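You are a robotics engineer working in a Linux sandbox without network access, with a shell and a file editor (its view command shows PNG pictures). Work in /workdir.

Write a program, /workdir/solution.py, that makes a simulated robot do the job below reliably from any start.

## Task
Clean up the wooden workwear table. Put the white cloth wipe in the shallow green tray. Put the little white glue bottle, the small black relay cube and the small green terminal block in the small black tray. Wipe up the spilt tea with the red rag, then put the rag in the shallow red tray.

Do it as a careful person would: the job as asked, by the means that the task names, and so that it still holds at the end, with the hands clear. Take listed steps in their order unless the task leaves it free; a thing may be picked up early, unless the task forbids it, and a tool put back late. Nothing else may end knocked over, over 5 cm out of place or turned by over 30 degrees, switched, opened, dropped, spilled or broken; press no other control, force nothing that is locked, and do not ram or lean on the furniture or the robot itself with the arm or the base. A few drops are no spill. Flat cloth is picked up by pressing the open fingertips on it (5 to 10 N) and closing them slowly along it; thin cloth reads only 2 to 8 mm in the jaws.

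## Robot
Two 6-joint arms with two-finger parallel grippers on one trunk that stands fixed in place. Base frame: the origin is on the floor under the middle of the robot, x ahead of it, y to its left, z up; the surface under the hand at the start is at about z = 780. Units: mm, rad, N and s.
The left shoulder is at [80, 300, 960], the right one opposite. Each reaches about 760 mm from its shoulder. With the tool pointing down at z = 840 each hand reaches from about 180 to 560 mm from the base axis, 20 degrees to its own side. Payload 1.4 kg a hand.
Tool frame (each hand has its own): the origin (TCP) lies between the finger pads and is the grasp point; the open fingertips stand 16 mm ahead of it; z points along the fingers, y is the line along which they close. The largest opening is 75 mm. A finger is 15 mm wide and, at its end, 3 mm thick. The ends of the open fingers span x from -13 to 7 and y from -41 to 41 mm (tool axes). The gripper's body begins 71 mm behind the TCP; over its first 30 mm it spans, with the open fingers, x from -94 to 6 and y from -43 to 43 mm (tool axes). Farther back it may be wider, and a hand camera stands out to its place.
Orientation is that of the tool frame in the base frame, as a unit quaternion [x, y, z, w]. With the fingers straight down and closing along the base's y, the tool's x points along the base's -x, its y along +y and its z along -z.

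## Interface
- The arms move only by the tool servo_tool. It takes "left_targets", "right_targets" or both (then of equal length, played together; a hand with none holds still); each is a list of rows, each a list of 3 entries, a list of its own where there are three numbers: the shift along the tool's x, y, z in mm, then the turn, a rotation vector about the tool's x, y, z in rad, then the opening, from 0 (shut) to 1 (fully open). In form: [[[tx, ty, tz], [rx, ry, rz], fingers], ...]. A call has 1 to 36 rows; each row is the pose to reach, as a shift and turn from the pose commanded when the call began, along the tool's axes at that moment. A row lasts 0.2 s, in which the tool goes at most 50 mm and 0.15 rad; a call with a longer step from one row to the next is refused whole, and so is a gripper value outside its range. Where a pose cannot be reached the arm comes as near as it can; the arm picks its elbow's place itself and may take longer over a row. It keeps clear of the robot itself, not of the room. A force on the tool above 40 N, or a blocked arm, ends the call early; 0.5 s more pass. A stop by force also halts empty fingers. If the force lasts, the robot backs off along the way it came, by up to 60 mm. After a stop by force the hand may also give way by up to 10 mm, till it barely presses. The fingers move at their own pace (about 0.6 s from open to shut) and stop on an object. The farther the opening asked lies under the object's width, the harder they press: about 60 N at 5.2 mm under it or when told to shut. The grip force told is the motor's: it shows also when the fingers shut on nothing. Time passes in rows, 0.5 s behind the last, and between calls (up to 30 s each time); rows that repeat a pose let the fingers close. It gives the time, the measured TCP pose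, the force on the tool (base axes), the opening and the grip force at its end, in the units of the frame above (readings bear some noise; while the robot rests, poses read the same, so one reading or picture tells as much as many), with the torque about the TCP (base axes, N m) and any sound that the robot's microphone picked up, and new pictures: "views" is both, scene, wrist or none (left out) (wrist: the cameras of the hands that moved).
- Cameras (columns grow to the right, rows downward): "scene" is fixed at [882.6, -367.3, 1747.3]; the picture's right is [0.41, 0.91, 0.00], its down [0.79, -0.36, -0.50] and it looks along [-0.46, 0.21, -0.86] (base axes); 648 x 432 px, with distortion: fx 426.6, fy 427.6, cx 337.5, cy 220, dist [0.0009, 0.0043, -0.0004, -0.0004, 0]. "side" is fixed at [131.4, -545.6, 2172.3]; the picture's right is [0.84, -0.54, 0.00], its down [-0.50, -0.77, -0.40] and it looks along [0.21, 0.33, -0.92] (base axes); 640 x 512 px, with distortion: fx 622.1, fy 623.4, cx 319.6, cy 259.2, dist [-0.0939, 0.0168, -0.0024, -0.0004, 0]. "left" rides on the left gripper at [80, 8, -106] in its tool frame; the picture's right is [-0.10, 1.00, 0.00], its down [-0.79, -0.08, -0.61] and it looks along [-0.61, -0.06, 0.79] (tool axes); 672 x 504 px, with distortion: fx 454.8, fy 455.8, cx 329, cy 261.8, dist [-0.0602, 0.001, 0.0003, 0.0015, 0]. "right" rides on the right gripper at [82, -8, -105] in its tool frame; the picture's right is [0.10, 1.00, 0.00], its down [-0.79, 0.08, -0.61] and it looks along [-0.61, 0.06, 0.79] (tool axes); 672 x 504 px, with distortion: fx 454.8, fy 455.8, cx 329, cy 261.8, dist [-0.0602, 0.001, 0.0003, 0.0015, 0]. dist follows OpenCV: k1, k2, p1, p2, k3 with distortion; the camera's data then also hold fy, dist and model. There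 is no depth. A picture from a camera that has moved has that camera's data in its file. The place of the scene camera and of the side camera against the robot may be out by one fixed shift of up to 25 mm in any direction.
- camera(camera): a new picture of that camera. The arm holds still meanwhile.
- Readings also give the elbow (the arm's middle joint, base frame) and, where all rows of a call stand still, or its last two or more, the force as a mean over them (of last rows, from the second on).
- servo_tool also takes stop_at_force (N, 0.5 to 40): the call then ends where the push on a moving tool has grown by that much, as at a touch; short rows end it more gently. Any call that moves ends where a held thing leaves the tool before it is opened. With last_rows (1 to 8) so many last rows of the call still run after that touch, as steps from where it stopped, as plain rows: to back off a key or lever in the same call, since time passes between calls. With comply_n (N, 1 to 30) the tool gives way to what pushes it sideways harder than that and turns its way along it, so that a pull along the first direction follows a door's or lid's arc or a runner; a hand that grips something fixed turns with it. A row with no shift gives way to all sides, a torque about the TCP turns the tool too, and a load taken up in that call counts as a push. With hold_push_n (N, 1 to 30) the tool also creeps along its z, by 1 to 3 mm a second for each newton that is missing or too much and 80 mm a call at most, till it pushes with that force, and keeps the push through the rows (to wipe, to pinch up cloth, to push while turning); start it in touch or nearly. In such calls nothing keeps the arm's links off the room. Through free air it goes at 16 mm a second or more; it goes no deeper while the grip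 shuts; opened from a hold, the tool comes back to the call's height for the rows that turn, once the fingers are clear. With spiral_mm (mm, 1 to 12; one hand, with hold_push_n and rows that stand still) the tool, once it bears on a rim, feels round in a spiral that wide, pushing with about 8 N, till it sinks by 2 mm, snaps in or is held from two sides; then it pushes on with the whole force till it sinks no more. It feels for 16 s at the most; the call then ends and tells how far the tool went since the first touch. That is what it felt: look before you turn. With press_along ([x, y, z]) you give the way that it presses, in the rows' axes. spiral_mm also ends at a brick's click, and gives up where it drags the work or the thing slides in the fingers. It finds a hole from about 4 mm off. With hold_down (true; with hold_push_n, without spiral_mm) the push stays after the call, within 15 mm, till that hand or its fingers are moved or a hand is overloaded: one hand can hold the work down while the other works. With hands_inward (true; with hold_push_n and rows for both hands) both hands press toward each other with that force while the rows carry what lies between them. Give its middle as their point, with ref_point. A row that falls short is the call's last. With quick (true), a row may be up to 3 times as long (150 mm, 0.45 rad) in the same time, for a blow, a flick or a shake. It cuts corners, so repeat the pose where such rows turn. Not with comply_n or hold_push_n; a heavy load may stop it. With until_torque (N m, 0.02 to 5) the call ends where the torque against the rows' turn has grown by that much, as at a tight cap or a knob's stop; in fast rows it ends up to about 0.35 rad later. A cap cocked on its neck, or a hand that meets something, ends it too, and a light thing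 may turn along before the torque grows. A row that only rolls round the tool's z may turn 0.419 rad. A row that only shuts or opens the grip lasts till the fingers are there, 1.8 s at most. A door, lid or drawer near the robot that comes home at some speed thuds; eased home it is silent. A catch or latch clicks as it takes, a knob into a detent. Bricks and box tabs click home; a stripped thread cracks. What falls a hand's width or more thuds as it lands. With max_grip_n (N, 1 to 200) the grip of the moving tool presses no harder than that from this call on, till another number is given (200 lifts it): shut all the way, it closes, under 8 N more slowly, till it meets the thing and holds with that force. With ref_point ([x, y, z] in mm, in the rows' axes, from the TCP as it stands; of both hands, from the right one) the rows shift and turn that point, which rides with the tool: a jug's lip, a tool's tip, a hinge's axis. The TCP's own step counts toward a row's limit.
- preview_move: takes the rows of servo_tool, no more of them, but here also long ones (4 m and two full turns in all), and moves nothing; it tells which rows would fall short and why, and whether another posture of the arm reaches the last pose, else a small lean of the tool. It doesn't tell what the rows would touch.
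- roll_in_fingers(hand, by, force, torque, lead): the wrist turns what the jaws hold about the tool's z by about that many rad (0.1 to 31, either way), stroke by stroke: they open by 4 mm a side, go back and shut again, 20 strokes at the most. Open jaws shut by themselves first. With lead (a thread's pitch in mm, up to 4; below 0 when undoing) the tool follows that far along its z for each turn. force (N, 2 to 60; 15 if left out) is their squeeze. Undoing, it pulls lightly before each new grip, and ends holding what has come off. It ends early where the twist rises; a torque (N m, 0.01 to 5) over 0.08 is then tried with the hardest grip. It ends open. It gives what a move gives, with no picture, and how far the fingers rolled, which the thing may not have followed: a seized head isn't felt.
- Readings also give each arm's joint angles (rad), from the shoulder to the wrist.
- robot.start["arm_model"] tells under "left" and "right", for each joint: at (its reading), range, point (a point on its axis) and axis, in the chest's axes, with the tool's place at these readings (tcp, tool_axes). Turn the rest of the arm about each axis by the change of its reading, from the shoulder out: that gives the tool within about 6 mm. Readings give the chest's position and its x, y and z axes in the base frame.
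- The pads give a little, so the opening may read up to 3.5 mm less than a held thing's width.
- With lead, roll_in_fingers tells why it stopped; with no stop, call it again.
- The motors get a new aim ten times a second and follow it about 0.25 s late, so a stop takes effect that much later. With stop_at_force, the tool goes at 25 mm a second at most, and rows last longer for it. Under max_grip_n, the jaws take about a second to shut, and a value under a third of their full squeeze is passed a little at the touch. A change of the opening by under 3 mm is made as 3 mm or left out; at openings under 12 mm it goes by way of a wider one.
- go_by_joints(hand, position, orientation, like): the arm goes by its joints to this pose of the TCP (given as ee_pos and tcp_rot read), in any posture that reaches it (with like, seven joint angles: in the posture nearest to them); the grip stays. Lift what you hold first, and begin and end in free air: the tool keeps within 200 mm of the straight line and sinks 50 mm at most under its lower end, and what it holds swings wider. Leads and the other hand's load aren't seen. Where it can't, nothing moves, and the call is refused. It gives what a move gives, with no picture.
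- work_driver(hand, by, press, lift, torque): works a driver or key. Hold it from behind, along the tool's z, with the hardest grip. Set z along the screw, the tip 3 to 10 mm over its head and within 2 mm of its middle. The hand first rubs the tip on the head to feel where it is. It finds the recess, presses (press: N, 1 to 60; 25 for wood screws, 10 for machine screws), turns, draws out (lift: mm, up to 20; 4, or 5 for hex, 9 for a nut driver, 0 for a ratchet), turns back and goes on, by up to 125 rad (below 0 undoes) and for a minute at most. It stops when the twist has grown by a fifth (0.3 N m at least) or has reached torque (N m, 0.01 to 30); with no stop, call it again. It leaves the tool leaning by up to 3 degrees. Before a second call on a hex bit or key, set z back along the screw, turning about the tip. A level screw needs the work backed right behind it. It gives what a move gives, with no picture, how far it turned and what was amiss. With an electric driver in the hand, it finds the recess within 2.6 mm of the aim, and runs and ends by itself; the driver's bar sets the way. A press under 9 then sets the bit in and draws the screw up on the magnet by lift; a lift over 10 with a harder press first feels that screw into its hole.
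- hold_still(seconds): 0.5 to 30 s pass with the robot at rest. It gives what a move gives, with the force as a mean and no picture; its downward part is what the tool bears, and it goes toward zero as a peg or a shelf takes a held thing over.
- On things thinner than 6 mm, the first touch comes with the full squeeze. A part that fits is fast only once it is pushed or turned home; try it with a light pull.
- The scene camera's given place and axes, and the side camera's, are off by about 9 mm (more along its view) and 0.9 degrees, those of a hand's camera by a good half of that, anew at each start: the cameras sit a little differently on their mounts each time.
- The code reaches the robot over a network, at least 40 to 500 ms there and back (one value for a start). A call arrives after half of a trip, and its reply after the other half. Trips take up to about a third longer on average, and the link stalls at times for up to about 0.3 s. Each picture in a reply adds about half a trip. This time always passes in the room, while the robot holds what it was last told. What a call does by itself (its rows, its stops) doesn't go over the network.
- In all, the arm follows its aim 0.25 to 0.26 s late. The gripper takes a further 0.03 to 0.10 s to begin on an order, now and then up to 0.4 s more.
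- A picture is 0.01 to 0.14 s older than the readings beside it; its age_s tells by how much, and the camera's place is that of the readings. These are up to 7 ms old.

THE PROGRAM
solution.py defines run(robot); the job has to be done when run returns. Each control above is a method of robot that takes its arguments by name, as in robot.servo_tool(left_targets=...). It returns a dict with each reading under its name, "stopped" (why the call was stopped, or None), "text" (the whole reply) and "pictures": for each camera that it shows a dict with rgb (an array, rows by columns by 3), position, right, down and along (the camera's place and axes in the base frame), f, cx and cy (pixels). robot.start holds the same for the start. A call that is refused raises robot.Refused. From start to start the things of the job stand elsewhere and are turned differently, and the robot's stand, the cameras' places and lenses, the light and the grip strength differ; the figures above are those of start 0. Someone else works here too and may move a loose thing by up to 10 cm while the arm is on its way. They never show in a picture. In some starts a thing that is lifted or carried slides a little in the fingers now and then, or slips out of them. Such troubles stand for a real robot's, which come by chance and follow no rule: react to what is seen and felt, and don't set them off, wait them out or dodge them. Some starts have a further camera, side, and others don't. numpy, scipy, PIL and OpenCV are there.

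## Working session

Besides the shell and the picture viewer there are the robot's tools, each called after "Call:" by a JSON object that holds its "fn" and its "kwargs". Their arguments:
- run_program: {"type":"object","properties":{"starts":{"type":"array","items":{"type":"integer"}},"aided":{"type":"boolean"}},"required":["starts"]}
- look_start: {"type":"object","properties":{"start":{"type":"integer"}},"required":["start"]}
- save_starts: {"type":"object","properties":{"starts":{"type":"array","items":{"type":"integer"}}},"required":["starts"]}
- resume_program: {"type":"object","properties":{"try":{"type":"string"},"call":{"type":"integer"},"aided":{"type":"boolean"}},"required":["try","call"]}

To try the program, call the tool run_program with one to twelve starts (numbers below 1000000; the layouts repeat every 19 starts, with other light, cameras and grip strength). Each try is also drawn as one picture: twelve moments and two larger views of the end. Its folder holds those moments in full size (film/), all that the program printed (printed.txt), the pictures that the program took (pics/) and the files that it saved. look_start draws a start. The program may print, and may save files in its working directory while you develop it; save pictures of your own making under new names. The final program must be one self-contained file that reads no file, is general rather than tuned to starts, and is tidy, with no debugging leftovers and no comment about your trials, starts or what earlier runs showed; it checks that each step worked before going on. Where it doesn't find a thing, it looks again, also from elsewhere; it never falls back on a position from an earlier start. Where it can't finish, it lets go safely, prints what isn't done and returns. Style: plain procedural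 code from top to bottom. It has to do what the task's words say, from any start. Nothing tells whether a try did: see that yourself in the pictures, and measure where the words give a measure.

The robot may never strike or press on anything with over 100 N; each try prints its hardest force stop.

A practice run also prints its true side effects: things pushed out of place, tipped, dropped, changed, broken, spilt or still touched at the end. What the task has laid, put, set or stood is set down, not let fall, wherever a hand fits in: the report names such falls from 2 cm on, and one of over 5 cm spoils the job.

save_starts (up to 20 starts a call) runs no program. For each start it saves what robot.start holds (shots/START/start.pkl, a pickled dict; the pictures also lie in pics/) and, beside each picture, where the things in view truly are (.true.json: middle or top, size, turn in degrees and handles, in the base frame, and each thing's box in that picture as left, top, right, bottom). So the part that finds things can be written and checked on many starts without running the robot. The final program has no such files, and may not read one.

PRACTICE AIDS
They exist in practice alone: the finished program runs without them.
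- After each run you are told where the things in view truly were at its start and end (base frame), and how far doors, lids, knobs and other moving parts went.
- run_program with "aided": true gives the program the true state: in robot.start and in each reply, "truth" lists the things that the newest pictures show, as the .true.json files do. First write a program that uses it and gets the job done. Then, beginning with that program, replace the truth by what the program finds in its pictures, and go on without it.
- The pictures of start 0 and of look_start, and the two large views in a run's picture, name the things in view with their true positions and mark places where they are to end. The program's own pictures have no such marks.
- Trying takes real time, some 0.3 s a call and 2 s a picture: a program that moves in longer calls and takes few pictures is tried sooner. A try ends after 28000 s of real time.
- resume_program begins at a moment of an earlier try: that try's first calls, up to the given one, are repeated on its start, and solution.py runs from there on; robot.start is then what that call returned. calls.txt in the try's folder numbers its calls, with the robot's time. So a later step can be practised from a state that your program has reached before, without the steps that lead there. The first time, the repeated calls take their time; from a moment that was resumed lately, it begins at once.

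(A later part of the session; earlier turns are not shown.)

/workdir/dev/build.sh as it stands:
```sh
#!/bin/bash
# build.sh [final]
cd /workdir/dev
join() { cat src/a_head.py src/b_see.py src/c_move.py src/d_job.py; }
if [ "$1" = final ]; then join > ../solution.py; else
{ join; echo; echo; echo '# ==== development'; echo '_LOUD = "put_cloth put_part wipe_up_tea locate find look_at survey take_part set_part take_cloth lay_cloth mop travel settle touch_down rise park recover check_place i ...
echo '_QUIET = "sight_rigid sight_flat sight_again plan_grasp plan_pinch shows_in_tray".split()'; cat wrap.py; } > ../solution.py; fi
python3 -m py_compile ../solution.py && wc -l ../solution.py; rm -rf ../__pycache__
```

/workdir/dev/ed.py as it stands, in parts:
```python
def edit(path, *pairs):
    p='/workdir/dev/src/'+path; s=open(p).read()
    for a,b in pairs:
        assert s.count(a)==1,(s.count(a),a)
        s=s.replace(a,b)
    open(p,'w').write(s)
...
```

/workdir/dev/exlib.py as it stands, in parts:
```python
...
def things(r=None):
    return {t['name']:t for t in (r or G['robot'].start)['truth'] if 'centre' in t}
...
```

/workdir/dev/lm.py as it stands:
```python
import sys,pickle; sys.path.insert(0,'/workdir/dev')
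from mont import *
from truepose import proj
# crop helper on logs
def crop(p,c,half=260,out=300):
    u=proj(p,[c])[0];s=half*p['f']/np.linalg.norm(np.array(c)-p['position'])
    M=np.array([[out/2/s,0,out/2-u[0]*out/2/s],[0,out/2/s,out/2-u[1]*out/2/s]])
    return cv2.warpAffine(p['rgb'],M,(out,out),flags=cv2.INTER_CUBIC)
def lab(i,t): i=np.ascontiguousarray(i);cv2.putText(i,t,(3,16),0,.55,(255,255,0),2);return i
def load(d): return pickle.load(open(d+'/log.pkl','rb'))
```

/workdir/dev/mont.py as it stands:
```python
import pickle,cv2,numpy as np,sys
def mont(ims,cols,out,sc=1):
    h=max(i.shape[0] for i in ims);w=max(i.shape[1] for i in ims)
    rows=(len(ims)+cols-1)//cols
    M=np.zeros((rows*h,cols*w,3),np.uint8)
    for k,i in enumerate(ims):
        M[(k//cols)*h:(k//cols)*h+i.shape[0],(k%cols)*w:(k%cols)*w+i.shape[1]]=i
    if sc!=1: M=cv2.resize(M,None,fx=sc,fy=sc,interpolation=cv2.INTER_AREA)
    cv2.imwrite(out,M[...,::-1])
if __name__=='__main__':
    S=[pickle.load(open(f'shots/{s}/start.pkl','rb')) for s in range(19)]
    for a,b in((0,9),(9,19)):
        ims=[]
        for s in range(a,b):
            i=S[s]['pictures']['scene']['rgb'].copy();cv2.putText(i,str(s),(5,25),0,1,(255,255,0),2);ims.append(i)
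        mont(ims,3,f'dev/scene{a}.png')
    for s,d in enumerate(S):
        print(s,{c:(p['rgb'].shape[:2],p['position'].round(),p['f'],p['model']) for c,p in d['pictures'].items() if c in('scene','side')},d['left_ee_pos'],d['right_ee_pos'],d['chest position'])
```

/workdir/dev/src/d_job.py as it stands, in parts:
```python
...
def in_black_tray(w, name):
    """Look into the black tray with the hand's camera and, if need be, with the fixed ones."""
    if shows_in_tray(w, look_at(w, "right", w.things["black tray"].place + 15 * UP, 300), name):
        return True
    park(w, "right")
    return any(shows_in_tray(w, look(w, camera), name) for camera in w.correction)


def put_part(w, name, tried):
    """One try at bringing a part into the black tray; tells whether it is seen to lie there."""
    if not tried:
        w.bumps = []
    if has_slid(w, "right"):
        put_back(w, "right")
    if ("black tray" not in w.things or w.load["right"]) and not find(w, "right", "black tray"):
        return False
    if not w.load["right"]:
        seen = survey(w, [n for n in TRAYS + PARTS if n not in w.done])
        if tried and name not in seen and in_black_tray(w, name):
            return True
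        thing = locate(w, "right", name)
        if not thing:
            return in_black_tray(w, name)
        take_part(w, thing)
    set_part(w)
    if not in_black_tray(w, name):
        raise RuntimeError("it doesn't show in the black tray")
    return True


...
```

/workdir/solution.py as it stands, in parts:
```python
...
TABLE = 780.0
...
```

```bash
cd /workdir/dev; cat src/b_see.py
```

```text
# ---------------------------------------------------------------- pictures

def to_pixels(view, points):
    """Where points of the room show in a picture."""
    local = (np.asarray(points, float) - view.place) @ view.axes
    flat = local[:, :2] / np.maximum(local[:, 2:], 5.0)
    r2 = np.minimum((flat ** 2).sum(axis=1, keepdims=True), 1.5)
    return flat * (1 + view.dist[0] * r2 + view.dist[1] * r2 ** 2) * view.lens.diagonal()[:2] + view.lens[:2, 2]


def undistort(view, pixels):
    return cv2.undistortPoints(np.array(pixels, float).reshape(-1, 1, 2), view.lens, view.dist)[:, 0]


def to_level(view, pixels, z):
    """Where the rays of these pixels meet the level z; rays that don't fall end far away."""
    rays = np.c_[undistort(view, pixels), np.ones(len(pixels))] @ view.axes.T
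    return view.place + rays * (z - view.place[2]) / np.minimum(rays[:, 2:], -1e-3)


def silhouette(view, pieces):
    mask = np.zeros(view.rgb.shape[:2], np.uint8)
    for piece in pieces:
        if ((piece - view.place) @ view.axes[:, 2]).max() > 5:
            corners = np.clip(to_pixels(view, piece), -5000, 5000).round().astype(np.int32)
            cv2.fillConvexPoly(mask, cv2.convexHull(corners), 1)
    return mask > 0


def morph(mask, operation, radius):
    disc = cv2.getStructuringElement(cv2.MORPH_ELLIPSE, (2 * int(radius) + 1,) * 2)
    return cv2.morphologyEx(mask.astype(np.uint8), operation, disc) > 0


def grow(mask, radius):
    return cv2.distanceTransform((~mask).astype(np.uint8), cv2.DIST_L2, 5) < int(radius) + 0.5


def blobs(mask, least):
    """The connected regions of a mask with at least so many pixels, the largest first."""
    _, labels, stats, _ = cv2.connectedComponentsWithStats(mask.astype(np.uint8))
    areas = stats[1:, cv2.CC_STAT_AREA]
    return [labels == k + 1 for k in np.argsort(-areas)[:15] if areas[k] >= least]


def pixels_of(mask):
    return np.argwhere(mask)[:, ::-1].astype(float)


def sort_colours(w, camera, rgb):
    """Balance a picture on the table's wood and give a mask for each colour of the job."""
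    rgb = cv2.GaussianBlur(rgb.astype(np.float32), (0, 0), 0.7) + 4
    r, g, b = np.moveaxis(rgb, 2, 0)
    woodlike = (g > 0.6 * r) & (g < 0.9 * r) & (b > 0.55 * g) & (b < 0.93 * g) & (r > 60)
    wood = np.median(rgb[woodlike], axis=0) if woodlike.sum() > 2000 else WOOD
    cast = w.cast.setdefault(camera, wood / WOOD * WOOD[1] / wood[1])
    rgb = rgb / cast * WOOD[1] / wood[1]
    red, blue, light = np.log(rgb[..., 0] / rgb[..., 1]), np.log(rgb[..., 2] / rgb[..., 1]), rgb.max(axis=2)
    warm = red - blue
    grey = (red > -0.08) & (abs(warm) < 0.2)
    dark = (light < 48) & (red > -0.3) & (red < 0.6)
    shade = np.log(rgb[..., 0])
    return {
        "wood": (red > 0.05) & (red < 0.5) & (warm > 0.2) & (light > 55),
        "white": grey & (light > 105),
        "pale": (grey & (light > 70)) | ((red > -0.08) & (abs(warm) < 0.3) & (light > 70) & (light < 135)),
        "black": dark | (grey & (light < 105)),
        "glossy black": dark | grey,
        "green": (red < -0.15) & (blue < 0.05) & (light > 25),
        "tray green": (red < -0.15) & (blue < 0.42 * red - 0.2) & (light > 25),
        "red": (red > 0.52) & (blue > -0.4) & (light > 45),
        "tray red": grow((red > 1.08) & (light > 40), 2) & (red > 0.6),
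        "print or brass": (grey & (light > 95)) | ((red > 0.15) & (blue < -0.55) & (light > 50)),
        "folds": abs(cv2.GaussianBlur(shade, (0, 0), 0.7) - cv2.GaussianBlur(shade, (0, 0), 2.4)) > 0.04,
        "brown": (red > 0.25) & (red < 0.6) & (blue < -0.43) & (light > 60),
    }


def find_fingertips(w, hand, view):
    """Tell from the open fingertips in its picture how far a hand's camera sits from where it is said to."""
    gap, (point, axes) = gap_of(w, hand), hand_pose(w, hand)
    tips = np.array([[7, -gap / 2 - 1.35, 14], [7, gap / 2 + 1.35, 14]]) @ axes.T + point
    dark = np.any(blobs(morph(view.masks["black"], cv2.MORPH_OPEN, 1), 5000) or [view.masks["black"]], axis=0)
    seen = []
    for u, v in to_pixels(view, tips).astype(int):
        corner = np.array([u - 60, v - 70])
        near = pixels_of(dark[v - 70:v + 70, u - 60:u + 60]) + corner
        top = near[near[:, 1] < near[:, 1].min(initial=1e9) + 5]
        if len(top) == 0 or top[0, 1] == corner[1] or np.ptp(top[:, 0]) > 16:
            return
        seen.append((top[:, 0].mean(), top[0, 1] - 0.5))
    fit = least_squares(lambda shift: (to_pixels(view, tips - axes @ shift) - seen).ravel(), np.zeros(3))
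    if np.linalg.norm(fit.x) < 18 and abs(fit.fun).max() < 4:
        w.mount[hand].append(fit.x)


def make_view(w, camera, picture):
    """A picture with its colour masks, its corrected place, and a mask of what the robot itself hides."""
    view = SimpleNamespace(
        camera=camera, rgb=picture["rgb"], masks=sort_colours(w, camera, picture["rgb"]),
        sightings={}, taken={}, place=np.array(picture["position"], float),
        axes=np.column_stack([picture["right"], picture["down"], picture["along"]]),
        lens=np.array([[picture["f"], 0, picture["cx"]], [0, picture.get("fy", picture["f"]), picture["cy"]],
                       [0, 0, 1]], float),
        dist=np.array(picture.get("dist", np.zeros(5)), float))
    if camera in ARM_AXIS:
        view.pivot, axes = hand_pose(w, camera)
        turn = droop(w, camera, view.pivot)
        view.place, view.axes = view.pivot + turn @ (view.place - view.pivot), turn @ view.axes
        if gap_of(w, camera) > FULL_GAP - 3:
            find_fingertips(w, camera, view)
        view.place = view.place + axes @ np.median(w.mount[camera] or [np.zeros(3)], axis=0)
        view.slack = np.array([0.1, 0.1, 4, 2, 2, 0.01])
    else:
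        shift, turn = w.correction[camera]
        view.pivot = view.place = view.place + shift
        view.axes = turn @ view.axes
        view.slack = np.array([0.01, 0.01, 10, 0.01, 0.01, 0.01])
    view.hidden = np.zeros(view.rgb.shape[:2], bool)
    for hand in ARM_AXIS:
        point, axes = hand_pose(w, hand)
        pieces = [piece @ axes.T + point for piece in hand_pieces(hand, gap_of(w, hand))]
        if hand == camera:
            view.hidden |= grow(silhouette(view, pieces[:3]), 8 if w.mount[hand] else 30)
        else:
            elbow = box_points(*[(c - 45, c + 45) for c in w.reply[hand + "_elbow"]])
            forearm = np.vstack([elbow, pieces[4][3::4]])
            view.hidden |= grow(silhouette(view, pieces + [forearm]), 4)
    return view


def picture_of(w, camera):
    return w.robot.camera(camera=camera)["pictures"][camera]


def look(w, camera):
    return make_view(w, camera, picture_of(w, camera))


# ---------------------------------------------------------------- finding rigid things

def edge_points(view, region, usable):
    """Points on the outer edge of a region, moved to where the colour changes fastest, without distortion."""
    contours, _ = cv2.findContours(region.astype(np.uint8), cv2.RETR_EXTERNAL, cv2.CHAIN_APPROX_NONE)
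    pixels = np.vstack([np.zeros((0, 1, 2), int), *contours])[:, 0]
    pixels = pixels[usable[pixels[:, 1], pixels[:, 0]]]
    if len(pixels) < 12:
        return None
    u, v = pixels[::len(pixels) // 200 + 1].T
    soft = cv2.GaussianBlur(region.astype(np.float32), (0, 0), 1.5)
    outward = -unit(np.stack([g[v, u] for g in np.gradient(soft)[::-1]], axis=1) + 1e-9)
    steps = np.arange(-2.25, 3.3, 0.5)
    probes = np.c_[u, v][:, None] + outward[:, None] * steps[:, None]
    colours = cv2.remap(view.rgb.astype(np.float32) ** 2, probes.astype(np.float32), None, cv2.INTER_LINEAR)
    change = (np.diff(colours, axis=1).astype(float) ** 2).sum(axis=2) ** 2 + 1e-9
    return undistort(view, np.c_[u, v] + outward * (change @ (steps[1:] - 0.25) / change.sum(axis=1))[:, None])


def nudged(view, nudge):
    """The view with its camera shifted and turned about its pivot."""
    turn = rotation(nudge[3:])
    return altered(view, place=view.pivot + turn @ (view.place - view.pivot) + nudge[:3], axes=turn @ view.axes)


def edge_misfit(view, thing, edge):
    """Pixels by which edge points lie outside a thing's outline."""
    misfit = np.full(len(edge), np.inf)
    for piece in pieces_of(thing):
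        local = (piece - view.place) @ view.axes
        flat = local[:, :2] / np.maximum(local[:, 2:], 5.0)
        hull = flat[cv2.convexHull(flat.astype(np.float32), returnPoints=False)[:, 0]]
        normals = unit((np.roll(hull, -1, axis=0) - hull)[:, ::-1] * (1, -1) + 1e-12)
        misfit = np.minimum(misfit, (edge @ normals.T - (hull * normals).sum(axis=1)).max(axis=1))
    return misfit * view.lens[0, 0]


def adjust(sightings, things, scales, freedom=60.0):
    """Fit things (x, y, yaw, within their freedom) and cameras (within their slack) to (view, name, edge points).

    Edge points that miss by more than a scale, in pixels, count ever less. Gives the fitted things by name, the
    nudge for each camera and the misfits of the edge points.
    """
    views = {view.camera: view for view, _, _ in sightings}
    slack = np.concatenate([view.slack for view in views.values()] + [np.full(3 * len(things), freedom)])

    def unpack(x):
        nudges, moves = np.split(x * slack, [6 * len(views)])
        fitted = {t.name: altered(t, place=t.place + (dx, dy, 0), yaw=t.yaw + turn)
                  for t, (dx, dy, turn) in zip(things, moves.reshape(-1, 3))}
        return fitted, dict(zip(views, nudges.reshape(-1, 6)))

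    def misfits(x):
        fitted, nudges = unpack(x)
        return np.concatenate([edge_misfit(nudged(view, nudges[view.camera]), fitted[name], edge)
                               for view, name, edge in sightings])

    x = np.zeros(len(slack))
    for scale in scales:
        miss = misfits(x)
        slopes = np.array([misfits(x + 1e-3 * step) - miss for step in np.eye(len(x))]) * 1e3
        weighted = slopes * 0.15 / (1 + (miss / scale) ** 2) / scale ** 2
        x -= np.linalg.solve(weighted @ slopes.T + np.eye(len(x)), weighted @ miss + x)
    return *unpack(x), misfits(x)


def blind_spots(w, view, name):
    """The part of a picture in which a thing can't be told from the robot or from another of its colour."""
    mask = view.hidden.copy()
    mask[:3] = mask[-3:] = mask[:, :3] = mask[:, -3:] = True
    for rival in RIVALS.get(name, ()):
        mask |= view.taken.get(rival, False)
        if rival in w.done:
            mask |= grow(silhouette(view, pieces_of(w.things[rival])), 4)
    return mask


def best_guess(view, name, middle, known, edge, fine):
    """Of all the ways in which a thing may lie near middle, the one that explains the edge points best."""
    guesses = [(known, -0.15)] if known else []
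    for rest in RESTS.get(name, [(0, 0)]):
        yaws = range(0, 180, 30) if name != "glue bottle" else range(0, 360, 45) if any(rest) else [0]
        guesses += [(make_thing(name, middle, yaw, rest), 0.25 * any(rest)) for yaw in yaws]
    tries = []
    for guess, doubt in guesses:
        fitted, _, miss = adjust([(view, name, edge)], [guess], fine * np.array([12, 8, 5, 3, 2, 2]))
        tries.append((np.log1p((miss / fine) ** 2).mean() + doubt, fitted[name]))
    return min(tries, key=lambda t: t[0])[1]


def match_region(view, name, region, blind, middle, known, again=False):
    """Fit a tray or a part near middle to a region of its colour; None if the two don't agree.

    When measuring a known thing again, the fit starts from its pose alone and keeps what the picture doesn't tell.
    """
    beside_wood = grow(morph(view.masks["wood"], cv2.MORPH_OPEN, 1), 3)
    usable = ~grow(blind, 2) & (beside_wood if name in TRAYS and not again else True)
    edge = edge_points(view, region, usable)
    if edge is None:
        return None
    fine = max(0.7, 0.6 * view.lens[0, 0] / np.linalg.norm(middle - view.place))
    if again:
        guess, scales, freedom = known, [16, 12, 8, 5, 3, 2, 2, 1, 1, 1], 8.0
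    else:
        guess, scales, freedom = best_guess(view, name, middle, known, edge, fine), [2, 2, 1, 1, 1, 1], 60.0
    fitted, nudges, miss = adjust([(view, name, edge)], [guess], fine * np.array(scales), freedom)
    thing, nudge = fitted[name], nudges[view.camera]
    shape = silhouette(nudged(view, nudge), pieces_of(thing))
    corners = to_pixels(nudged(view, nudge), np.vstack(pieces_of(thing))).astype(np.float32)
    core = morph(shape, cv2.MORPH_ERODE, 1)
    matched = shape & ~core & usable & grow(region, 2 * fine + 1) & grow(~region & ~shape, 2 * fine + 1)
    shown = matched.sum() / cv2.arcLength(cv2.convexHull(corners), True) / 0.9
    solid = 1 - (core & view.masks["wood"] & ~blind).sum() / max((core & ~blind).sum(), 1)
    inside = (region & grow(shape, 2 * fine)).sum() / region.sum()
    on_wood = middle[2] > TABLE or (matched & beside_wood).sum() > 0.15 * matched.sum()
    if on_wood and shown > (0.4 if name in PARTS else 0.07 if again else 0.25) and solid > 0.65 and inside > 0.75:
        return SimpleNamespace(thing=thing, nudge=nudge, edge=edge[abs(miss) < 3 * fine], area=grow(shape, 2 * fine),
                               score=shown * solid * inside)
    return None


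def cleaned(mask):
    return morph(morph(mask, cv2.MORPH_OPEN, 1), cv2.MORPH_CLOSE, 1)


def sight_rigid(w, view, name):
    """Find a tray or a part on the table by its colour and outline; None if it doesn't show well enough."""
    blind = blind_spots(w, view, name)
    sightings = []
    for region in blobs(cleaned(view.masks[COLOUR[name]] & ~blind), 25):
        known = w.things.get(name)
        if known and (region & silhouette(view, pieces_of(known))).sum() > 0.4 * region.sum():
            middle = np.r_[known.place[:2], TABLE]
        else:
            known, height = None, SHAPE[name][0][:, 2].max()
            middle = np.r_[to_level(view, [pixels_of(region).mean(axis=0)], TABLE + height / 2)[0, :2], TABLE]
        if not on_table(w, middle):
            continue
        expected = silhouette(view, pieces_of(make_thing(name, middle))).sum()
        black = (region & view.masks["black"]).sum() / region.sum()
        if not 0.15 < region.sum() / max(expected, 1) < 2.5 or (name == "relay" and black < 0.12):
            continue
        found = match_region(view, name, region, blind, middle, known and altered(known, place=middle))
        trays = [w.things[tray] for tray in TRAYS if tray in w.things and name in PARTS]
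        if found and all(overhang(tray, found.thing.place) > 5 for tray in trays):
            sightings.append(found)
    return max(sightings, key=lambda s: s.score, default=None)


def beyond_table(w, view):
    """The part of a picture whose rays miss the table."""
    rows, columns = view.rgb.shape[:2]
    pixels = np.dstack(np.meshgrid(np.arange(2, columns, 4), np.arange(2, rows, 4)))
    missed = ~on_table(w, to_level(view, pixels.reshape(-1, 2), TABLE)).reshape(pixels.shape[:2])
    return cv2.resize(missed.astype(np.uint8), (columns, rows), interpolation=cv2.INTER_NEAREST) > 0


def mouth_of(view, tray, inset):
    """The part of a picture that shows the inside of a tray."""
    return silhouette(view, [ring(*tray.size[:2] - 2 * inset, 5, tray.size[2]) @ spin(tray.yaw).T + tray.place])


def sight_again(w, view, thing):
    """Measure a rigid thing close to where it is believed to be; also gives the share of that place in its colour."""
    shape = silhouette(view, pieces_of(thing))
    blind = view.hidden | ~grow(shape, 25 * view.lens[0, 0] / np.linalg.norm(thing.place - view.place))
    blind[:3] = blind[-3:] = blind[:, :3] = blind[:, -3:] = True
    if thing.place[2] == TABLE:
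        for other in [w.things[name] for name in RIVALS.get(thing.name, ()) if name in w.things and name in SHAPE]:
            blind |= grow(silhouette(view, pieces_of(other)), 6)
        blind |= grow(beyond_table(w, view), 4)
    else:
        tray = w.things["black tray"]
        wall = silhouette(view, [pieces_of(tray)[0]]) & ~mouth_of(view, tray, 0)
        blind |= grow(wall, 5) | grow(beyond_table(w, view), 4) & ~mouth_of(view, tray, 0)
    mask = cleaned(view.masks["pale" if thing.name == "glue bottle" else COLOUR[thing.name]] & ~blind)
    share = (mask & shape).sum() / max((shape & ~blind).sum(), 1)
    regions = [region for region in blobs(mask, 25) if (region & shape).any()]
    found = match_region(view, thing.name, regions[0], blind, thing.place, thing, again=True) if regions else None
    return found, share


# ---------------------------------------------------------------- finding cloth and tea

def map_area(cells):
    return cells.sum() * CELL ** 2


def from_above(view, image, z):
    """A picture or a mask laid onto the map's grid, as if all that it shows lay at the level z."""
    points = np.c_[MAP.reshape(-1, 2), np.full(MAP[..., 0].size, z)]
    pixels = to_pixels(view, points).reshape(MAP.shape).astype(np.float32)
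    return cv2.remap(image.astype(np.uint8), pixels, None, cv2.INTER_NEAREST).astype(image.dtype)


def stains(w, view):
    """The cells of the map where a picture shows tea, or a spot that is browner or shinier than the wood round it."""
    things = [piece for thing in w.things.values() if "pieces" in vars(thing) for piece in pieces_of(thing)]
    covered = view.hidden | silhouette(view, things) | morph(view.masks["red"], cv2.MORPH_OPEN, 4)
    bare = ~grow(~from_above(view, ~covered, TABLE) | ~w.table, 16 / CELL)
    rgb = cv2.GaussianBlur(view.rgb.astype(np.float32), (0, 0), 2.0 if view.camera in ARM_AXIS else 0.7) + 4
    warmth = from_above(view, np.clip(200 * np.log(rgb[..., 0] / rgb[..., 2]), 0, 255).astype(np.uint8), TABLE)
    odd = np.any(blobs(bare & (cv2.absdiff(warmth, cv2.medianBlur(warmth, 25)) > 21), 6), axis=0)
    return bare & (odd | from_above(view, cleaned(view.masks["brown"]), TABLE))


def sight_flat(w, view, name):
    """Find a cloth or the tea in a picture as a patch on the table; None if it doesn't show."""
    blind = blind_spots(w, view, name)
    mask = view.masks[COLOUR[name]] & ~blind
    thinnest, least = {"wipe": (36, 3500), "rag": (30, 6000), "tea": (20, 900)}[name]
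    top = morph(from_above(view, mask, TABLE + 2) & w.table, cv2.MORPH_CLOSE, 7 if name == "tea" else 3)
    wood, seen = from_above(view, view.masks["wood"], TABLE + 2), from_above(view, ~blind, TABLE + 2)
    for patch in blobs(morph(top, cv2.MORPH_OPEN, thinnest / 2 / CELL), least / CELL ** 2):
        around = grow(patch, 8) & ~grow(patch, 4)
        if (around & wood).sum() < 0.4 * (around & seen).sum():
            continue
        points = MAP[patch]
        _, (length, width), yaw = cv2.minAreaRect(points.astype(np.float32))
        thing = SimpleNamespace(name=name, place=np.r_[points.mean(axis=0), TABLE], patch=patch,
                                yaw=yaw + 90 * (width > length), size=np.r_[sorted((length, width))[::-1], 5.0])
        area = np.zeros(mask.shape, np.uint8)
        contours, _ = cv2.findContours(grow(patch, 3).astype(np.uint8), cv2.RETR_EXTERNAL, cv2.CHAIN_APPROX_NONE)
        rim = MAP[contours[0][:, 0, 1], contours[0][:, 0, 0]]
        cv2.fillPoly(area, [to_pixels(view, np.c_[rim, np.full(len(rim), TABLE + 2)]).round().astype(np.int32)], 1)
        return SimpleNamespace(thing=thing, area=area > 0, score=(around & seen).sum() / around.sum())
    return None


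def sight(w, view, name):
    """Find a thing in a picture, after those that it could be mistaken for."""
    if name not in view.sightings:
        for rival in RIVALS.get(name, ()):
            if rival not in w.done:
                sight(w, view, rival)
        found = view.sightings[name] = (sight_rigid if name in SHAPE else sight_flat)(w, view, name)
        if found:
            view.taken[name] = found.area
        elif name in TRAYS and name in w.things:
            view.taken[name] = grow(silhouette(view, pieces_of(w.things[name])), 4)
    return view.sightings[name]


def calibrate(w, pictures):
    """Correct the fixed cameras' places and the hands' droop so that all pictures agree on where the trays are.

    The fixed cameras follow the right hand, which does the fine work; without a picture of that hand's they stay.
    """
    views = [make_view(w, camera, picture) for camera, picture in pictures.items()]
    sightings, things = [], []
    for name in TRAYS:
        seen = [(view, sight(w, view, name)) for view in views if sight(w, view, name)]
        if seen:
            things.append(max((found for _, found in seen), key=lambda found: found.score).thing)
            sightings += [(view, name, found.edge) for view, found in seen
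                          if np.linalg.norm(found.thing.place - things[-1].place) < 90]
    if not sightings:
        return set()
    for view in views:
        if view.camera in ARM_AXIS:
            view.slack = np.array([2, 2, 3, 3, 3, 2.5])
        else:
            view.slack = np.array([15, 15, 18, 0.8, 0.8, 0.8]) * (1 if "right" in pictures else 0.05)
    things, nudges, _ = adjust(sightings, things, [60, 40, 20, 10, 5, 3, 2, 1, 1, 1, 1, 1])
    for camera, nudge in nudges.items():
        if camera in ARM_AXIS:
            w.droop[camera] = w.droop[camera] + nudge[3:] @ spin(azimuth(camera, reading(w, camera)[0]))
        else:
            shift, turn = w.correction[camera]
            w.correction[camera] = shift + nudge[:3], rotation(nudge[3:]) @ turn
    w.things.update(things)
    return set(nudges)


def outline_table(w, view):
    """Strike from the map what a fixed camera shows to lie beyond the table's edges."""
    wood = blobs(morph(from_above(view, view.masks["wood"], TABLE), cv2.MORPH_OPEN, 4), 10000)
    if wood:
        corners = cv2.boxPoints(cv2.minAreaRect(pixels_of(np.any(wood, axis=0)).astype(np.float32)))
        top = cv2.fillConvexPoly(np.zeros(w.table.shape, np.uint8), corners.round().astype(np.int32), 1)
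        w.table &= grow(top > 0, 4) | ~from_above(view, np.ones(view.rgb.shape[:2], bool), TABLE)
```

```bash
cd /workdir/dev; python3 - <<'E'
from ed import edit
edit('src/d_job.py', ('''        if not thing:
            return in_black_tray(w, name)
''','''        if not thing:  # with its print and its blades out of sight, the relay is black on the tray's black
            set_down = name in w.things and w.things[name].place[2] > TABLE
            return in_black_tray(w, name) or (name == "relay" and set_down)
'''))
E
python3 lint.py; ./build.sh final; tail -5 ../solution.py; awk 'length>120' ../solution.py | wc -l; grep -n "truth\|open(\|pickle\|imwrite" ../solution.py; cp -r src src_v7
```

```text
unused globals {'run'}
1430 ../solution.py
            elif name != "tea":
                clear_hand(w, hand, go_home=False)
        clear_hand(w, hand, go_home=True)
    undone = [name for name in ("wipe", *PARTS, "tea", "rag") if name not in w.done]
    print("Not done: " + ", ".join(undone) if undone else "All done.")
0
Traceback (most recent call last):
  File "<stdin>", line 2, in <module>
  File "/workdir/dev/ed.py", line 2, in edit
    p='/workdir/dev/src/'+path; s=open(p).read()
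                                  ~~~~^^^
FileNotFoundError: [Errno 2] No such file or directory: '/workdir/dev/src/src/d_job.py'
```

```bash
cd /workdir/dev; python3 - <<'E'
from ed import edit
edit('d_job.py', ('''        if not thing:
            return in_black_tray(w, name)
''','''        if not thing:  # with its print and its blades out of sight, the relay is black on the tray's black
            set_down = name in w.things and w.things[name].place[2] > TABLE
            return in_black_tray(w, name) or (name == "relay" and set_down)
'''))
E
python3 lint.py; ./build.sh final; awk 'length>120' ../solution.py | wc -l; grep -n "set_down" ../solution.py; rm -rf src_v7; cp -r src src_v7
```

```text
unused globals {'run'}
1431 ../solution.py
0
1155:            set_down = name in w.things and w.things[name].place[2] > TABLE
1156:            return in_black_tray(w, name) or (name == "relay" and set_down)
```

Call:
{"fn": "run_program", "kwargs": {"starts": [200,201,202,203,204,205,206,207,208,209]}}

```text
start 200: the program ran to its end; ended at 360 s after 171 calls; force stops 0; side effects: none; picture: runs/014_start200/film.png
truly, at the start (base frame, mm): white wipe middle [400.0, -232.0, 781.0], its own corners [[501.0, -281.0, 781.0], [499.0, -281.0, 783.0], [301.0, -276.0, 782.0], [301.0, -279.0, 781.0]], 52% lying open; green pass tray top [442.0, -67.0, 783.0], turned -2.0 degrees; glue bottle middle [328.0, -321.0, 827.0], turned -27.0 degrees; black parts tray middle [649.0, -160.0, 800.0], turned -41.0 degrees; relay middle [390.0, -404.0, 793.0], turned 101.0 degrees; four-way terminal block middle [612.0, -450.0, 789.0], turned -109.0 degrees; shop rag middle [448.0, 341.0, 781.0], its own corners [[587.0, 234.0, 782.0], [558.0,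 471.0, 784.0], [318.0, 445.0, 782.0], [346.0, 207.0, 781.0]], 100% lying open; red reject tray middle [367.0, 108.0, 791.0], turned 167.0 degrees; green pass tray middle [442.0, -67.0, 791.0], turned -2.0 degrees
truly, at the end (base frame, mm): white wipe middle [444.0, -67.0, 797.0], its own corners [[393.0, -86.0, 785.0], [383.0, -76.0, 785.0], [400.0, -57.0, 785.0], [401.0, -74.0, 785.0]], 18% lying open; green pass tray top [442.0, -67.0, 783.0], turned -2.0 degrees; glue bottle middle [704.0, -159.0, 831.0], turned 68.0 degrees; black parts tray middle [654.0, -159.0, 800.0], turned -41.0 degrees; relay middle [684.0, -190.0, 797.0], turned -157.0 degrees; four-way terminal block middle [644.0, -152.0, 793.0], turned -130.0 degrees; shop rag middle [368.0, 103.0, 799.0], its own corners [[456.0, 102.0, 788.0], [385.0, 114.0, 790.0], [349.0, 125.0, 791.0], [334.0, 97.0, 789.0]], 20% lying open; red reject tray middle [367.0, 108.0, 791.0], turned 167.0 degrees
All done.

start 201: the program ran to its end; ended at 312 s after 183 calls; force stops 0; side effects: none; picture: runs/014_start201/film.png
truly, at the start (base frame, mm): white wipe middle [350.0, -282.0, 781.0], its own corners [[451.0, -331.0, 781.0], [449.0, -331.0, 783.0], [251.0, -326.0, 782.0], [251.0, -329.0, 781.0]], 52% lying open; green pass tray top [340.0, -120.0, 783.0], turned 180.0 degrees; glue bottle middle [266.0, -414.0, 827.0], turned 35.0 degrees; black parts tray middle [656.0, -162.0, 800.0], turned -8.0 degrees; relay middle [342.0, -378.0, 793.0], turned -30.0 degrees; four-way terminal block middle [465.0, -478.0, 789.0], turned -82.0 degrees; shop rag middle [398.0, 291.0, 781.0], its own corners [[537.0, 184.0, 782.0], [508.0, 421.0, 784.0], [268.0, 395.0, 782.0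], [296.0, 157.0, 781.0]], 100% lying open; red reject tray middle [340.0, 50.0, 791.0], turned -180.0 degrees; green pass tray middle [340.0, -120.0, 791.0], turned 180.0 degrees
truly, at the end (base frame, mm): white wipe middle [349.0, -119.0, 792.0], its own corners [[302.0, -125.0, 786.0], [302.0, -144.0, 785.0], [308.0, -114.0, 785.0], [309.0, -123.0, 785.0]], 19% lying open; green pass tray top [340.0, -120.0, 783.0], turned 180.0 degrees; glue bottle middle [708.0, -162.0, 831.0], turned 151.0 degrees; black parts tray middle [661.0, -164.0, 800.0], turned -8.0 degrees; relay middle [661.0, -175.0, 797.0], turned 58.0 degrees; four-way terminal block middle [645.0, -137.0, 793.0], turned 7.0 degrees; shop rag middle [348.0, 68.0, 803.0], its own corners [[374.0, 65.0, 785.0], [426.0, 47.0, 790.0], [308.0, 90.0, 785.0], [296.0, 81.0, 787.0]], 19% lying open; red reject tray middle [340.0, 50.0, 791.0], turned -180.0 degrees; green pass tray middle [340.0, -120.0, 791.0], turned 180.0 degrees
terminal block: the terminal block is not where it was seen
All done.

start 202: the program ran to its end; ended at 355 s after 173 calls; force stops 0; side effects: none; picture: runs/014_start202/film.png
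truly, at the start (base frame, mm): white wipe middle [450.0, -282.0, 781.0], its own corners [[551.0, -331.0, 781.0], [549.0, -331.0, 783.0], [351.0, -326.0, 782.0], [351.0, -329.0, 781.0]], 52% lying open; green pass tray top [465.0, -128.0, 783.0], turned -178.0 degrees; glue bottle middle [357.0, -508.0, 827.0], turned -7.0 degrees; black parts tray middle [662.0, -107.0, 800.0], turned 9.0 degrees; relay middle [546.0, -391.0, 793.0], turned -149.0 degrees; four-way terminal block middle [604.0, -391.0, 789.0], turned -9.0 degrees; shop rag middle [498.0, 292.0, 781.0], its own corners [[637.0, 185.0, 782.0], [607.0, 422.0, 784.0], [368.0, 395.0, 782.0], [396.0, 158.0, 781.0]], 100% lying open; red reject tray middle [431.0, 48.0, 791.0], turned -171.0 degrees; green pass tray middle [465.0, -128.0, 791.0], turned -178.0 degrees
truly, at the end (base frame, mm): white wipe middle [467.0, -129.0, 790.0], its own corners [[411.0, -180.0, 785.0], [410.0, -175.0, 787.0], [435.0, -112.0, 786.0], [434.0, -115.0, 785.0]], 28% lying open; green pass tray top [465.0, -128.0, 783.0], turned -178.0 degrees; glue bottle middle [707.0, -101.0, 831.0], turned 74.0 degrees; black parts tray middle [666.0, -104.0, 800.0], turned 9.0 degrees; relay middle [639.0, -79.0, 797.0], turned -168.0 degrees; four-way terminal block middle [655.0, -111.0, 793.0], turned 55.0 degrees; shop rag middle [430.0, 54.0, 798.0], its own corners [[461.0, 30.0, 785.0], [496.0, 120.0, 792.0], [386.0, 86.0, 791.0], [393.0, 34.0, 786.0]], 23% lying open; red reject tray middle [431.0, 48.0, 791.0], turned -171.0 degrees; green pass tray middle [465.0, -128.0, 791.0], turned -178.0 degrees
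All done.

start 203: the program ran to its end; ended at 333 s after 173 calls; force stops 0; side effects: none; picture: runs/014_start203/film.png
truly, at the start (base frame, mm): white wipe middle [350.0, -232.0, 781.0], its own corners [[451.0, -281.0, 781.0], [449.0, -281.0, 783.0], [251.0, -276.0, 782.0], [251.0, -279.0, 781.0]], 52% lying open; green pass tray top [448.0, -66.0, 783.0], turned -86.0 degrees; glue bottle middle [310.0, -322.0, 827.0], turned 163.0 degrees; black parts tray middle [635.0, -171.0, 800.0], turned -153.0 degrees; relay middle [403.0, -451.0, 793.0], turned 158.0 degrees; four-way terminal block middle [507.0, -373.0, 789.0], turned -2.0 degrees; shop rag middle [398.0, 341.0, 781.0], its own corners [[537.0, 234.0, 782.0], [508.0, 471.0, 784.0], [268.0, 445.0, 782.0], [296.0, 207.0, 781.0]], 100% lying open; red reject tray middle [327.0, 125.0, 791.0], turned -178.0 degrees; green pass tray middle [448.0, -66.0, 791.0], turned -86.0 degrees
truly, at the end (base frame, mm): white wipe middle [443.0, -68.0, 797.0], its own corners [[472.0, -114.0, 786.0], [472.0, -117.0, 793.0], [449.0, -112.0, 785.0], [457.0, -111.0, 785.0]], 19% lying open; green pass tray top [448.0, -66.0, 783.0], turned -86.0 degrees; glue bottle middle [693.0, -155.0, 831.0], turned -125.0 degrees; black parts tray middle [640.0, -166.0, 800.0], turned -154.0 degrees; relay middle [653.0, -147.0, 797.0], turned -174.0 degrees; four-way terminal block middle [627.0, -189.0, 793.0], turned 19.0 degrees; shop rag middle [322.0, 122.0, 800.0], its own corners [[344.0, 124.0, 785.0], [415.0, 165.0, 785.0], [240.0, 114.0, 789.0], [257.0, 137.0, 785.0]], 22% lying open; red reject tray middle [327.0, 125.0, 791.0], turned -178.0 degrees
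All done.

start 204: the program ran to its end; ended at 340 s after 169 calls; force stops 0; side effects: none; picture: runs/014_start204/film.png
truly, at the start (base frame, mm): white wipe middle [400.0, -282.0, 781.0], its own corners [[501.0, -331.0, 781.0], [499.0, -331.0, 783.0], [301.0, -326.0, 782.0], [301.0, -329.0, 781.0]], 52% lying open; green pass tray top [409.0, -127.0, 783.0], turned 165.0 degrees; glue bottle middle [503.0, -448.0, 827.0], turned 66.0 degrees; black parts tray middle [622.0, -143.0, 800.0], turned -66.0 degrees; relay middle [383.0, -436.0, 793.0], turned 114.0 degrees; four-way terminal block middle [559.0, -299.0, 789.0], turned -82.0 degrees; shop rag middle [448.0, 291.0, 781.0], its own corners [[587.0, 184.0, 782.0], [558.0, 421.0, 784.0], [318.0, 395.0, 782.0], [346.0, 157.0, 781.0]], 100% lying open; red reject tray middle [364.0, 61.0, 791.0], turned 179.0 degrees; green pass tray middle [409.0, -127.0, 791.0], turned 165.0 degrees
truly, at the end (base frame, mm): white wipe middle [410.0, -124.0, 792.0], its own corners [[365.0, -107.0, 785.0], [354.0, -122.0, 785.0], [376.0, -90.0, 785.0], [373.0, -99.0, 785.0]], 24% lying open; green pass tray top [409.0, -127.0, 783.0], turned 165.0 degrees; glue bottle middle [666.0, -157.0, 831.0], turned 97.0 degrees; black parts tray middle [625.0, -139.0, 800.0], turned -66.0 degrees; relay middle [638.0, -171.0, 797.0], turned -163.0 degrees; four-way terminal block middle [618.0, -123.0, 793.0], turned 26.0 degrees; shop rag middle [367.0, 50.0, 800.0], its own corners [[415.0, 56.0, 785.0], [408.0, 35.0, 785.0], [308.0, 67.0, 785.0], [328.0, 23.0, 786.0]], 21% lying open; red reject tray middle [364.0, 61.0, 791.0], turned 179.0 degrees; green pass tray middle [409.0, -127.0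, 791.0], turned 165.0 degrees
terminal block: the terminal block is not where it was seen
All done.

start 205: the program ran to its end; ended at 276 s after 163 calls; force stops 0; side effects: none; picture: runs/014_start205/film.png
truly, at the start (base frame, mm): white wipe middle [400.0, -282.0, 781.0], its own corners [[501.0, -331.0, 781.0], [499.0, -331.0, 783.0], [301.0, -326.0, 782.0], [301.0, -329.0, 781.0]], 52% lying open; green pass tray top [361.0, -102.0, 783.0], turned -2.0 degrees; glue bottle middle [341.0, -400.0, 827.0], turned 159.0 degrees; black parts tray middle [711.0, -246.0, 800.0], turned -160.0 degrees; relay middle [480.0, -400.0, 793.0], turned -70.0 degrees; four-way terminal block middle [577.0, -238.0, 789.0], turned 15.0 degrees; shop rag middle [448.0, 291.0, 781.0], its own corners [[587.0, 184.0, 782.0], [558.0, 421.0, 784.0], [318.0, 395.0, 782.0], [346.0, 157.0, 781.0]], 100% lying open; red reject tray middle [364.0, 67.0, 791.0], turned -172.0 degrees; green pass tray middle [361.0, -102.0, 791.0], turned -2.0 degrees
truly, at the end (base frame, mm): white wipe middle [352.0, -93.0, 792.0], its own corners [[299.0, -106.0, 785.0], [298.0, -110.0, 786.0], [312.0, -73.0, 785.0], [311.0, -83.0, 785.0]], 19% lying open; green pass tray top [361.0, -102.0, 783.0], turned -2.0 degrees; glue bottle middle [749.0, -250.0, 831.0], turned -135.0 degrees; black parts tray middle [712.0, -246.0, 800.0], turned -160.0 degrees; relay middle [718.0, -218.0, 797.0], turned 30.0 degrees; four-way terminal block middle [696.0, -271.0, 793.0], turned 11.0 degrees; shop rag middle [368.0, 57.0, 798.0], its own corners [[385.0, 46.0, 791.0], [410.0, 94.0, 785.0], [350.0, 30.0, 787.0], [337.0, 24.0, 785.0]], 22% lying open; red reject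 tray middle [364.0, 67.0, 791.0], turned -172.0 degrees; green pass tray middle [361.0, -102.0, 791.0], turned -2.0 degrees
All done.

start 206: the program ran to its end; ended at 360 s after 186 calls; force stops 0; side effects: none; picture: runs/014_start206/film.png
truly, at the start (base frame, mm): white wipe middle [400.0, -282.0, 781.0], its own corners [[501.0, -331.0, 781.0], [499.0, -331.0, 783.0], [301.0, -326.0, 782.0], [301.0, -329.0, 781.0]], 52% lying open; green pass tray top [409.0, -127.0, 783.0], turned -93.0 degrees; glue bottle middle [327.0, -511.0, 827.0], turned 121.0 degrees; black parts tray middle [620.0, -119.0, 800.0], turned 77.0 degrees; relay middle [559.0, -455.0, 793.0], turned -72.0 degrees; four-way terminal block middle [437.0, -377.0, 789.0], turned -109.0 degrees; shop rag middle [448.0, 292.0, 781.0], its own corners [[587.0, 185.0, 782.0], [557.0, 422.0, 784.0], [318.0, 395.0, 782.0], [346.0, 158.0, 781.0]], 100% lying open; red reject tray middle [390.0, 50.0, 791.0], turned -180.0 degrees; green pass tray middle [409.0, -127.0, 791.0], turned -93.0 degrees
truly, at the end (base frame, mm): white wipe middle [408.0, -127.0, 794.0], its own corners [[423.0, -176.0, 785.0], [438.0, -165.0, 785.0], [400.0, -171.0, 785.0], [408.0, -171.0, 785.0]], 19% lying open; green pass tray top [409.0, -127.0, 783.0], turned -93.0 degrees; glue bottle middle [649.0, -75.0, 831.0], turned -111.0 degrees; black parts tray middle [622.0, -118.0, 800.0], turned 77.0 degrees; relay middle [616.0, -97.0, 797.0], turned 6.0 degrees; four-way terminal block middle [627.0, -142.0, 793.0], turned -109.0 degrees; shop rag middle [383.0, 47.0, 803.0], its own corners [[408.0, 52.0, 785.0], [477.0, 82.0, 785.0], [302.0, 22.0, 791.0], [355.0, 49.0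, 785.0]], 22% lying open; red reject tray middle [390.0, 50.0, 791.0], turned -180.0 degrees; green pass tray middle [409.0, -127.0, 791.0], turned -93.0 degrees
terminal block: the fingers don't get down to it
All done.

start 207: the program ran to its end; ended at 374 s after 200 calls; force stops 0; side effects: none; picture: runs/014_start207/film.png
truly, at the start (base frame, mm): white wipe middle [400.0, -232.0, 781.0], its own corners [[501.0, -281.0, 781.0], [499.0, -281.0, 783.0], [301.0, -276.0, 782.0], [301.0, -279.0, 781.0]], 52% lying open; green pass tray top [444.0, -74.0, 783.0], turned 19.0 degrees; glue bottle middle [331.0, -304.0, 827.0], turned -129.0 degrees; black parts tray middle [700.0, -152.0, 800.0], turned 116.0 degrees; relay middle [533.0, -384.0, 793.0], turned -2.0 degrees; four-way terminal block middle [468.0, -303.0, 789.0], turned 174.0 degrees; shop rag middle [448.0, 341.0, 781.0], its own corners [[587.0, 234.0, 782.0], [558.0, 471.0, 784.0], [318.0, 445.0, 782.0], [346.0, 207.0, 781.0]], 100% lying open; red reject tray middle [390.0, 100.0, 791.0], turned -180.0 degrees; green pass tray middle [444.0, -74.0, 791.0], turned 19.0 degrees
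truly, at the end (base frame, mm): white wipe middle [447.0, -65.0, 792.0], its own corners [[413.0, -101.0, 785.0], [421.0, -113.0, 785.0], [400.0, -71.0, 785.0], [405.0, -82.0, 785.0]], 19% lying open; green pass tray top [444.0, -74.0, 783.0], turned 19.0 degrees; glue bottle middle [756.0, -163.0, 831.0], turned -63.0 degrees; black parts tray middle [713.0, -148.0, 800.0], turned 113.0 degrees; relay middle [725.0, -184.0, 797.0], turned 13.0 degrees; four-way terminal block middle [723.0, -115.0, 793.0], turned -154.0 degrees; shop rag middle [391.0, 123.0, 800.0], its own corners [[392.0, 147.0, 787.0], [406.0, 161.0, 808.0], [331.0, 131.0, 785.0], [344.0, 128.0, 792.0]], 18% lying open; red reject tray middle [390.0, 100.0, 791.0], turned -180.0 degrees
terminal block: the terminal block is not where it was seen
All done.

start 208: the program ran to its end; ended at 310 s after 170 calls; force stops 0; side effects: none; picture: runs/014_start208/film.png
truly, at the start (base frame, mm): white wipe middle [400.0, -332.0, 781.0], its own corners [[501.0, -381.0, 781.0], [499.0, -381.0, 783.0], [301.0, -376.0, 782.0], [301.0, -379.0, 781.0]], 52% lying open; green pass tray top [390.0, -170.0, 783.0], turned 180.0 degrees; glue bottle middle [332.0, -585.0, 827.0], turned 175.0 degrees; black parts tray middle [588.0, -162.0, 800.0], turned 156.0 degrees; relay middle [527.0, -375.0, 793.0], turned -113.0 degrees; four-way terminal block middle [546.0, -470.0, 789.0], turned 83.0 degrees; shop rag middle [448.0, 241.0, 781.0], its own corners [[587.0, 134.0, 782.0], [558.0, 371.0, 784.0], [318.0, 345.0, 782.0], [346.0, 107.0, 781.0]], 100% lying open; red reject tray middle [390.0, 0.0, 791.0], turned -180.0 degrees; green pass tray middle [390.0, -170.0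, 791.0], turned 180.0 degrees
truly, at the end (base frame, mm): white wipe middle [398.0, -158.0, 798.0], its own corners [[443.0, -164.0, 785.0], [447.0, -137.0, 785.0], [448.0, -165.0, 788.0], [447.0, -163.0, 786.0]], 19% lying open; green pass tray top [390.0, -170.0, 783.0], turned 180.0 degrees; glue bottle middle [635.0, -154.0, 831.0], turned -135.0 degrees; black parts tray middle [594.0, -160.0, 800.0], turned 154.0 degrees; relay middle [626.0, -185.0, 797.0], turned -112.0 degrees; four-way terminal block middle [577.0, -148.0, 793.0], turned 180.0 degrees; shop rag middle [395.0, -2.0, 800.0], its own corners [[445.0, -33.0, 787.0], [447.0, 41.0, 791.0], [392.0, 54.0, 787.0], [352.0, -21.0, 785.0]], 23% lying open; red reject tray middle [390.0, 0.0, 791.0], turned 180.0 degrees; green pass tray middle [390.0, -170.0, 791.0], turned 180.0 degrees
terminal block: the terminal block is not where it was seen
All done.

start 209: the program ran to its end; ended at 293 s after 174 calls; force stops 0; side effects: none; picture: runs/014_start209/film.png
truly, at the start (base frame, mm): white wipe middle [400.0, -332.0, 781.0], its own corners [[501.0, -381.0, 781.0], [499.0, -381.0, 783.0], [301.0, -376.0, 782.0], [301.0, -379.0, 781.0]], 52% lying open; green pass tray top [369.0, -142.0, 783.0], turned -21.0 degrees; glue bottle middle [303.0, -432.0, 827.0], turned -173.0 degrees; black parts tray middle [641.0, -332.0, 800.0], turned 90.0 degrees; relay middle [483.0, -557.0, 793.0], turned -160.0 degrees; four-way terminal block middle [643.0, -523.0, 789.0], turned 177.0 degrees; shop rag middle [448.0, 242.0, 781.0], its own corners [[587.0, 135.0, 782.0], [557.0, 372.0, 784.0], [318.0, 345.0, 782.0], [346.0, 108.0, 781.0]], 100% lying open;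 red reject tray middle [360.0, 31.0, 791.0], turned 1.0 degrees; green pass tray middle [369.0, -142.0, 791.0], turned -21.0 degrees
truly, at the end (base frame, mm): white wipe middle [378.0, -144.0, 792.0], its own corners [[330.0, -132.0, 785.0], [323.0, -155.0, 785.0], [344.0, -119.0, 785.0], [340.0, -129.0, 785.0]], 20% lying open; green pass tray top [369.0, -142.0, 783.0], turned -21.0 degrees; glue bottle middle [670.0, -298.0, 831.0], turned -104.0 degrees; black parts tray middle [641.0, -331.0, 800.0], turned 90.0 degrees; relay middle [638.0, -304.0, 797.0], turned 178.0 degrees; four-way terminal block middle [635.0, -355.0, 793.0], turned 178.0 degrees; shop rag middle [361.0, 15.0, 803.0], its own corners [[404.0, 12.0, 786.0], [430.0, 76.0, 790.0], [287.0, -6.0, 786.0], [336.0, 47.0, 796.0]], 22% lying open; red reject tray middle [360.0, 31.0, 791.0], turned 1.0 degrees; green pass tray middle [369.0, -142.0, 791.0], turned -21.0 degrees
All done.
```

```bash
cd /workdir/dev; cat endv.py; ls ../runs/014_start200 ../runs/014_start200/film; python3 endv.py 14; ls -la m.png
```

```text
# endv.py N : last scene picture of each run, cropped to the trays and the tea, enlarged
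import rl,sys,numpy as np,cv2,glob,os
from mont import mont
from lm import lab
ims=[]
for run in rl.runs_of(*map(int,sys.argv[1:])):
    F=sorted(glob.glob(f'/workdir/runs/{run}/pics/*scene.png'),key=lambda f:int(os.path.basename(f).split('_')[0]))
    im=rl.rd(F[-1]);h,w=im.shape[:2]
    ims.append(lab(cv2.resize(im[int(h*.38):int(h*.92),int(w*.18):int(w*.72)],(640,427),interpolation=cv2.INTER_CUBIC),run))
mont(ims,3,'/workdir/dev/m.png',1.0)
../runs/014_start200:
calls.txt
film
film.png
pics
printed.txt
solution.py

../runs/014_start200/film:
00_0s.png
01_21s.png
02_59s.png
03_76s.png
04_98s.png
05_130s.png
06_161s.png
07_200s.png
08_234s.png
09_282s.png
10_357s.png
11_360s.png
-rw-r--r-- 1 agent agent 3254793 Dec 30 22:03 m.png
```

```bash
cd /workdir/dev; cat > chk.py <<'E'
import numpy as np
D={200:((654,-159,-41),(704,-159),(684,-190),(644,-152)),
201:((661,-164,-8),(708,-162),(661,-175),(645,-137)),
202:((666,-104,9),(707,-101),(639,-79),(655,-111)),
203:((640,-166,-154),(693,-155),(653,-147),(627,-189)),
204:((625,-139,-66),(666,-157),(638,-171),(618,-123)),
205:((712,-246,-160),(749,-250),(718,-218),(696,-271)),
206:((622,-118,77),(649,-75),(616,-97),(627,-142)),
207:((713,-148,113),(756,-163),(725,-184),(723,-115)),
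208:((594,-160,154),(635,-154),(626,-185),(577,-148)),
209:((641,-331,90),(670,-298),(638,-304),(635,-355))}
for s,(t,*ps) in D.items():
    a=np.radians(t[2]);R=np.array([[np.cos(a),-np.sin(a)],[np.sin(a),np.cos(a)]])
    print(s,[((np.array(p)-t[:2])@R).round().tolist() for p in ps])
E
python3 chk.py
```

```text
200 [[38.0, 33.0], [43.0, -4.0], [-12.0, -1.0]]
201 [[46.0, 9.0], [2.0, -11.0], [-20.0, 25.0]]
202 [[41.0, -3.0], [-23.0, 29.0], [-12.0, -5.0]]
203 [[-52.0, 13.0], [-20.0, -11.0], [22.0, 15.0]]
204 [[33.0, 30.0], [35.0, -1.0], [-17.0, 0.0]]
205 [[-33.0, 16.0], [-15.0, -24.0], [24.0, 18.0]]
206 [[48.0, -17.0], [19.0, 11.0], [-22.0, -10.0]]
207 [[-31.0, -34.0], [-38.0, 3.0], [26.0, -22.0]]
208 [[-34.0, -23.0], [-40.0, 8.0], [21.0, -3.0]]
209 [[33.0, -29.0], [27.0, 3.0], [-24.0, 6.0]]
```

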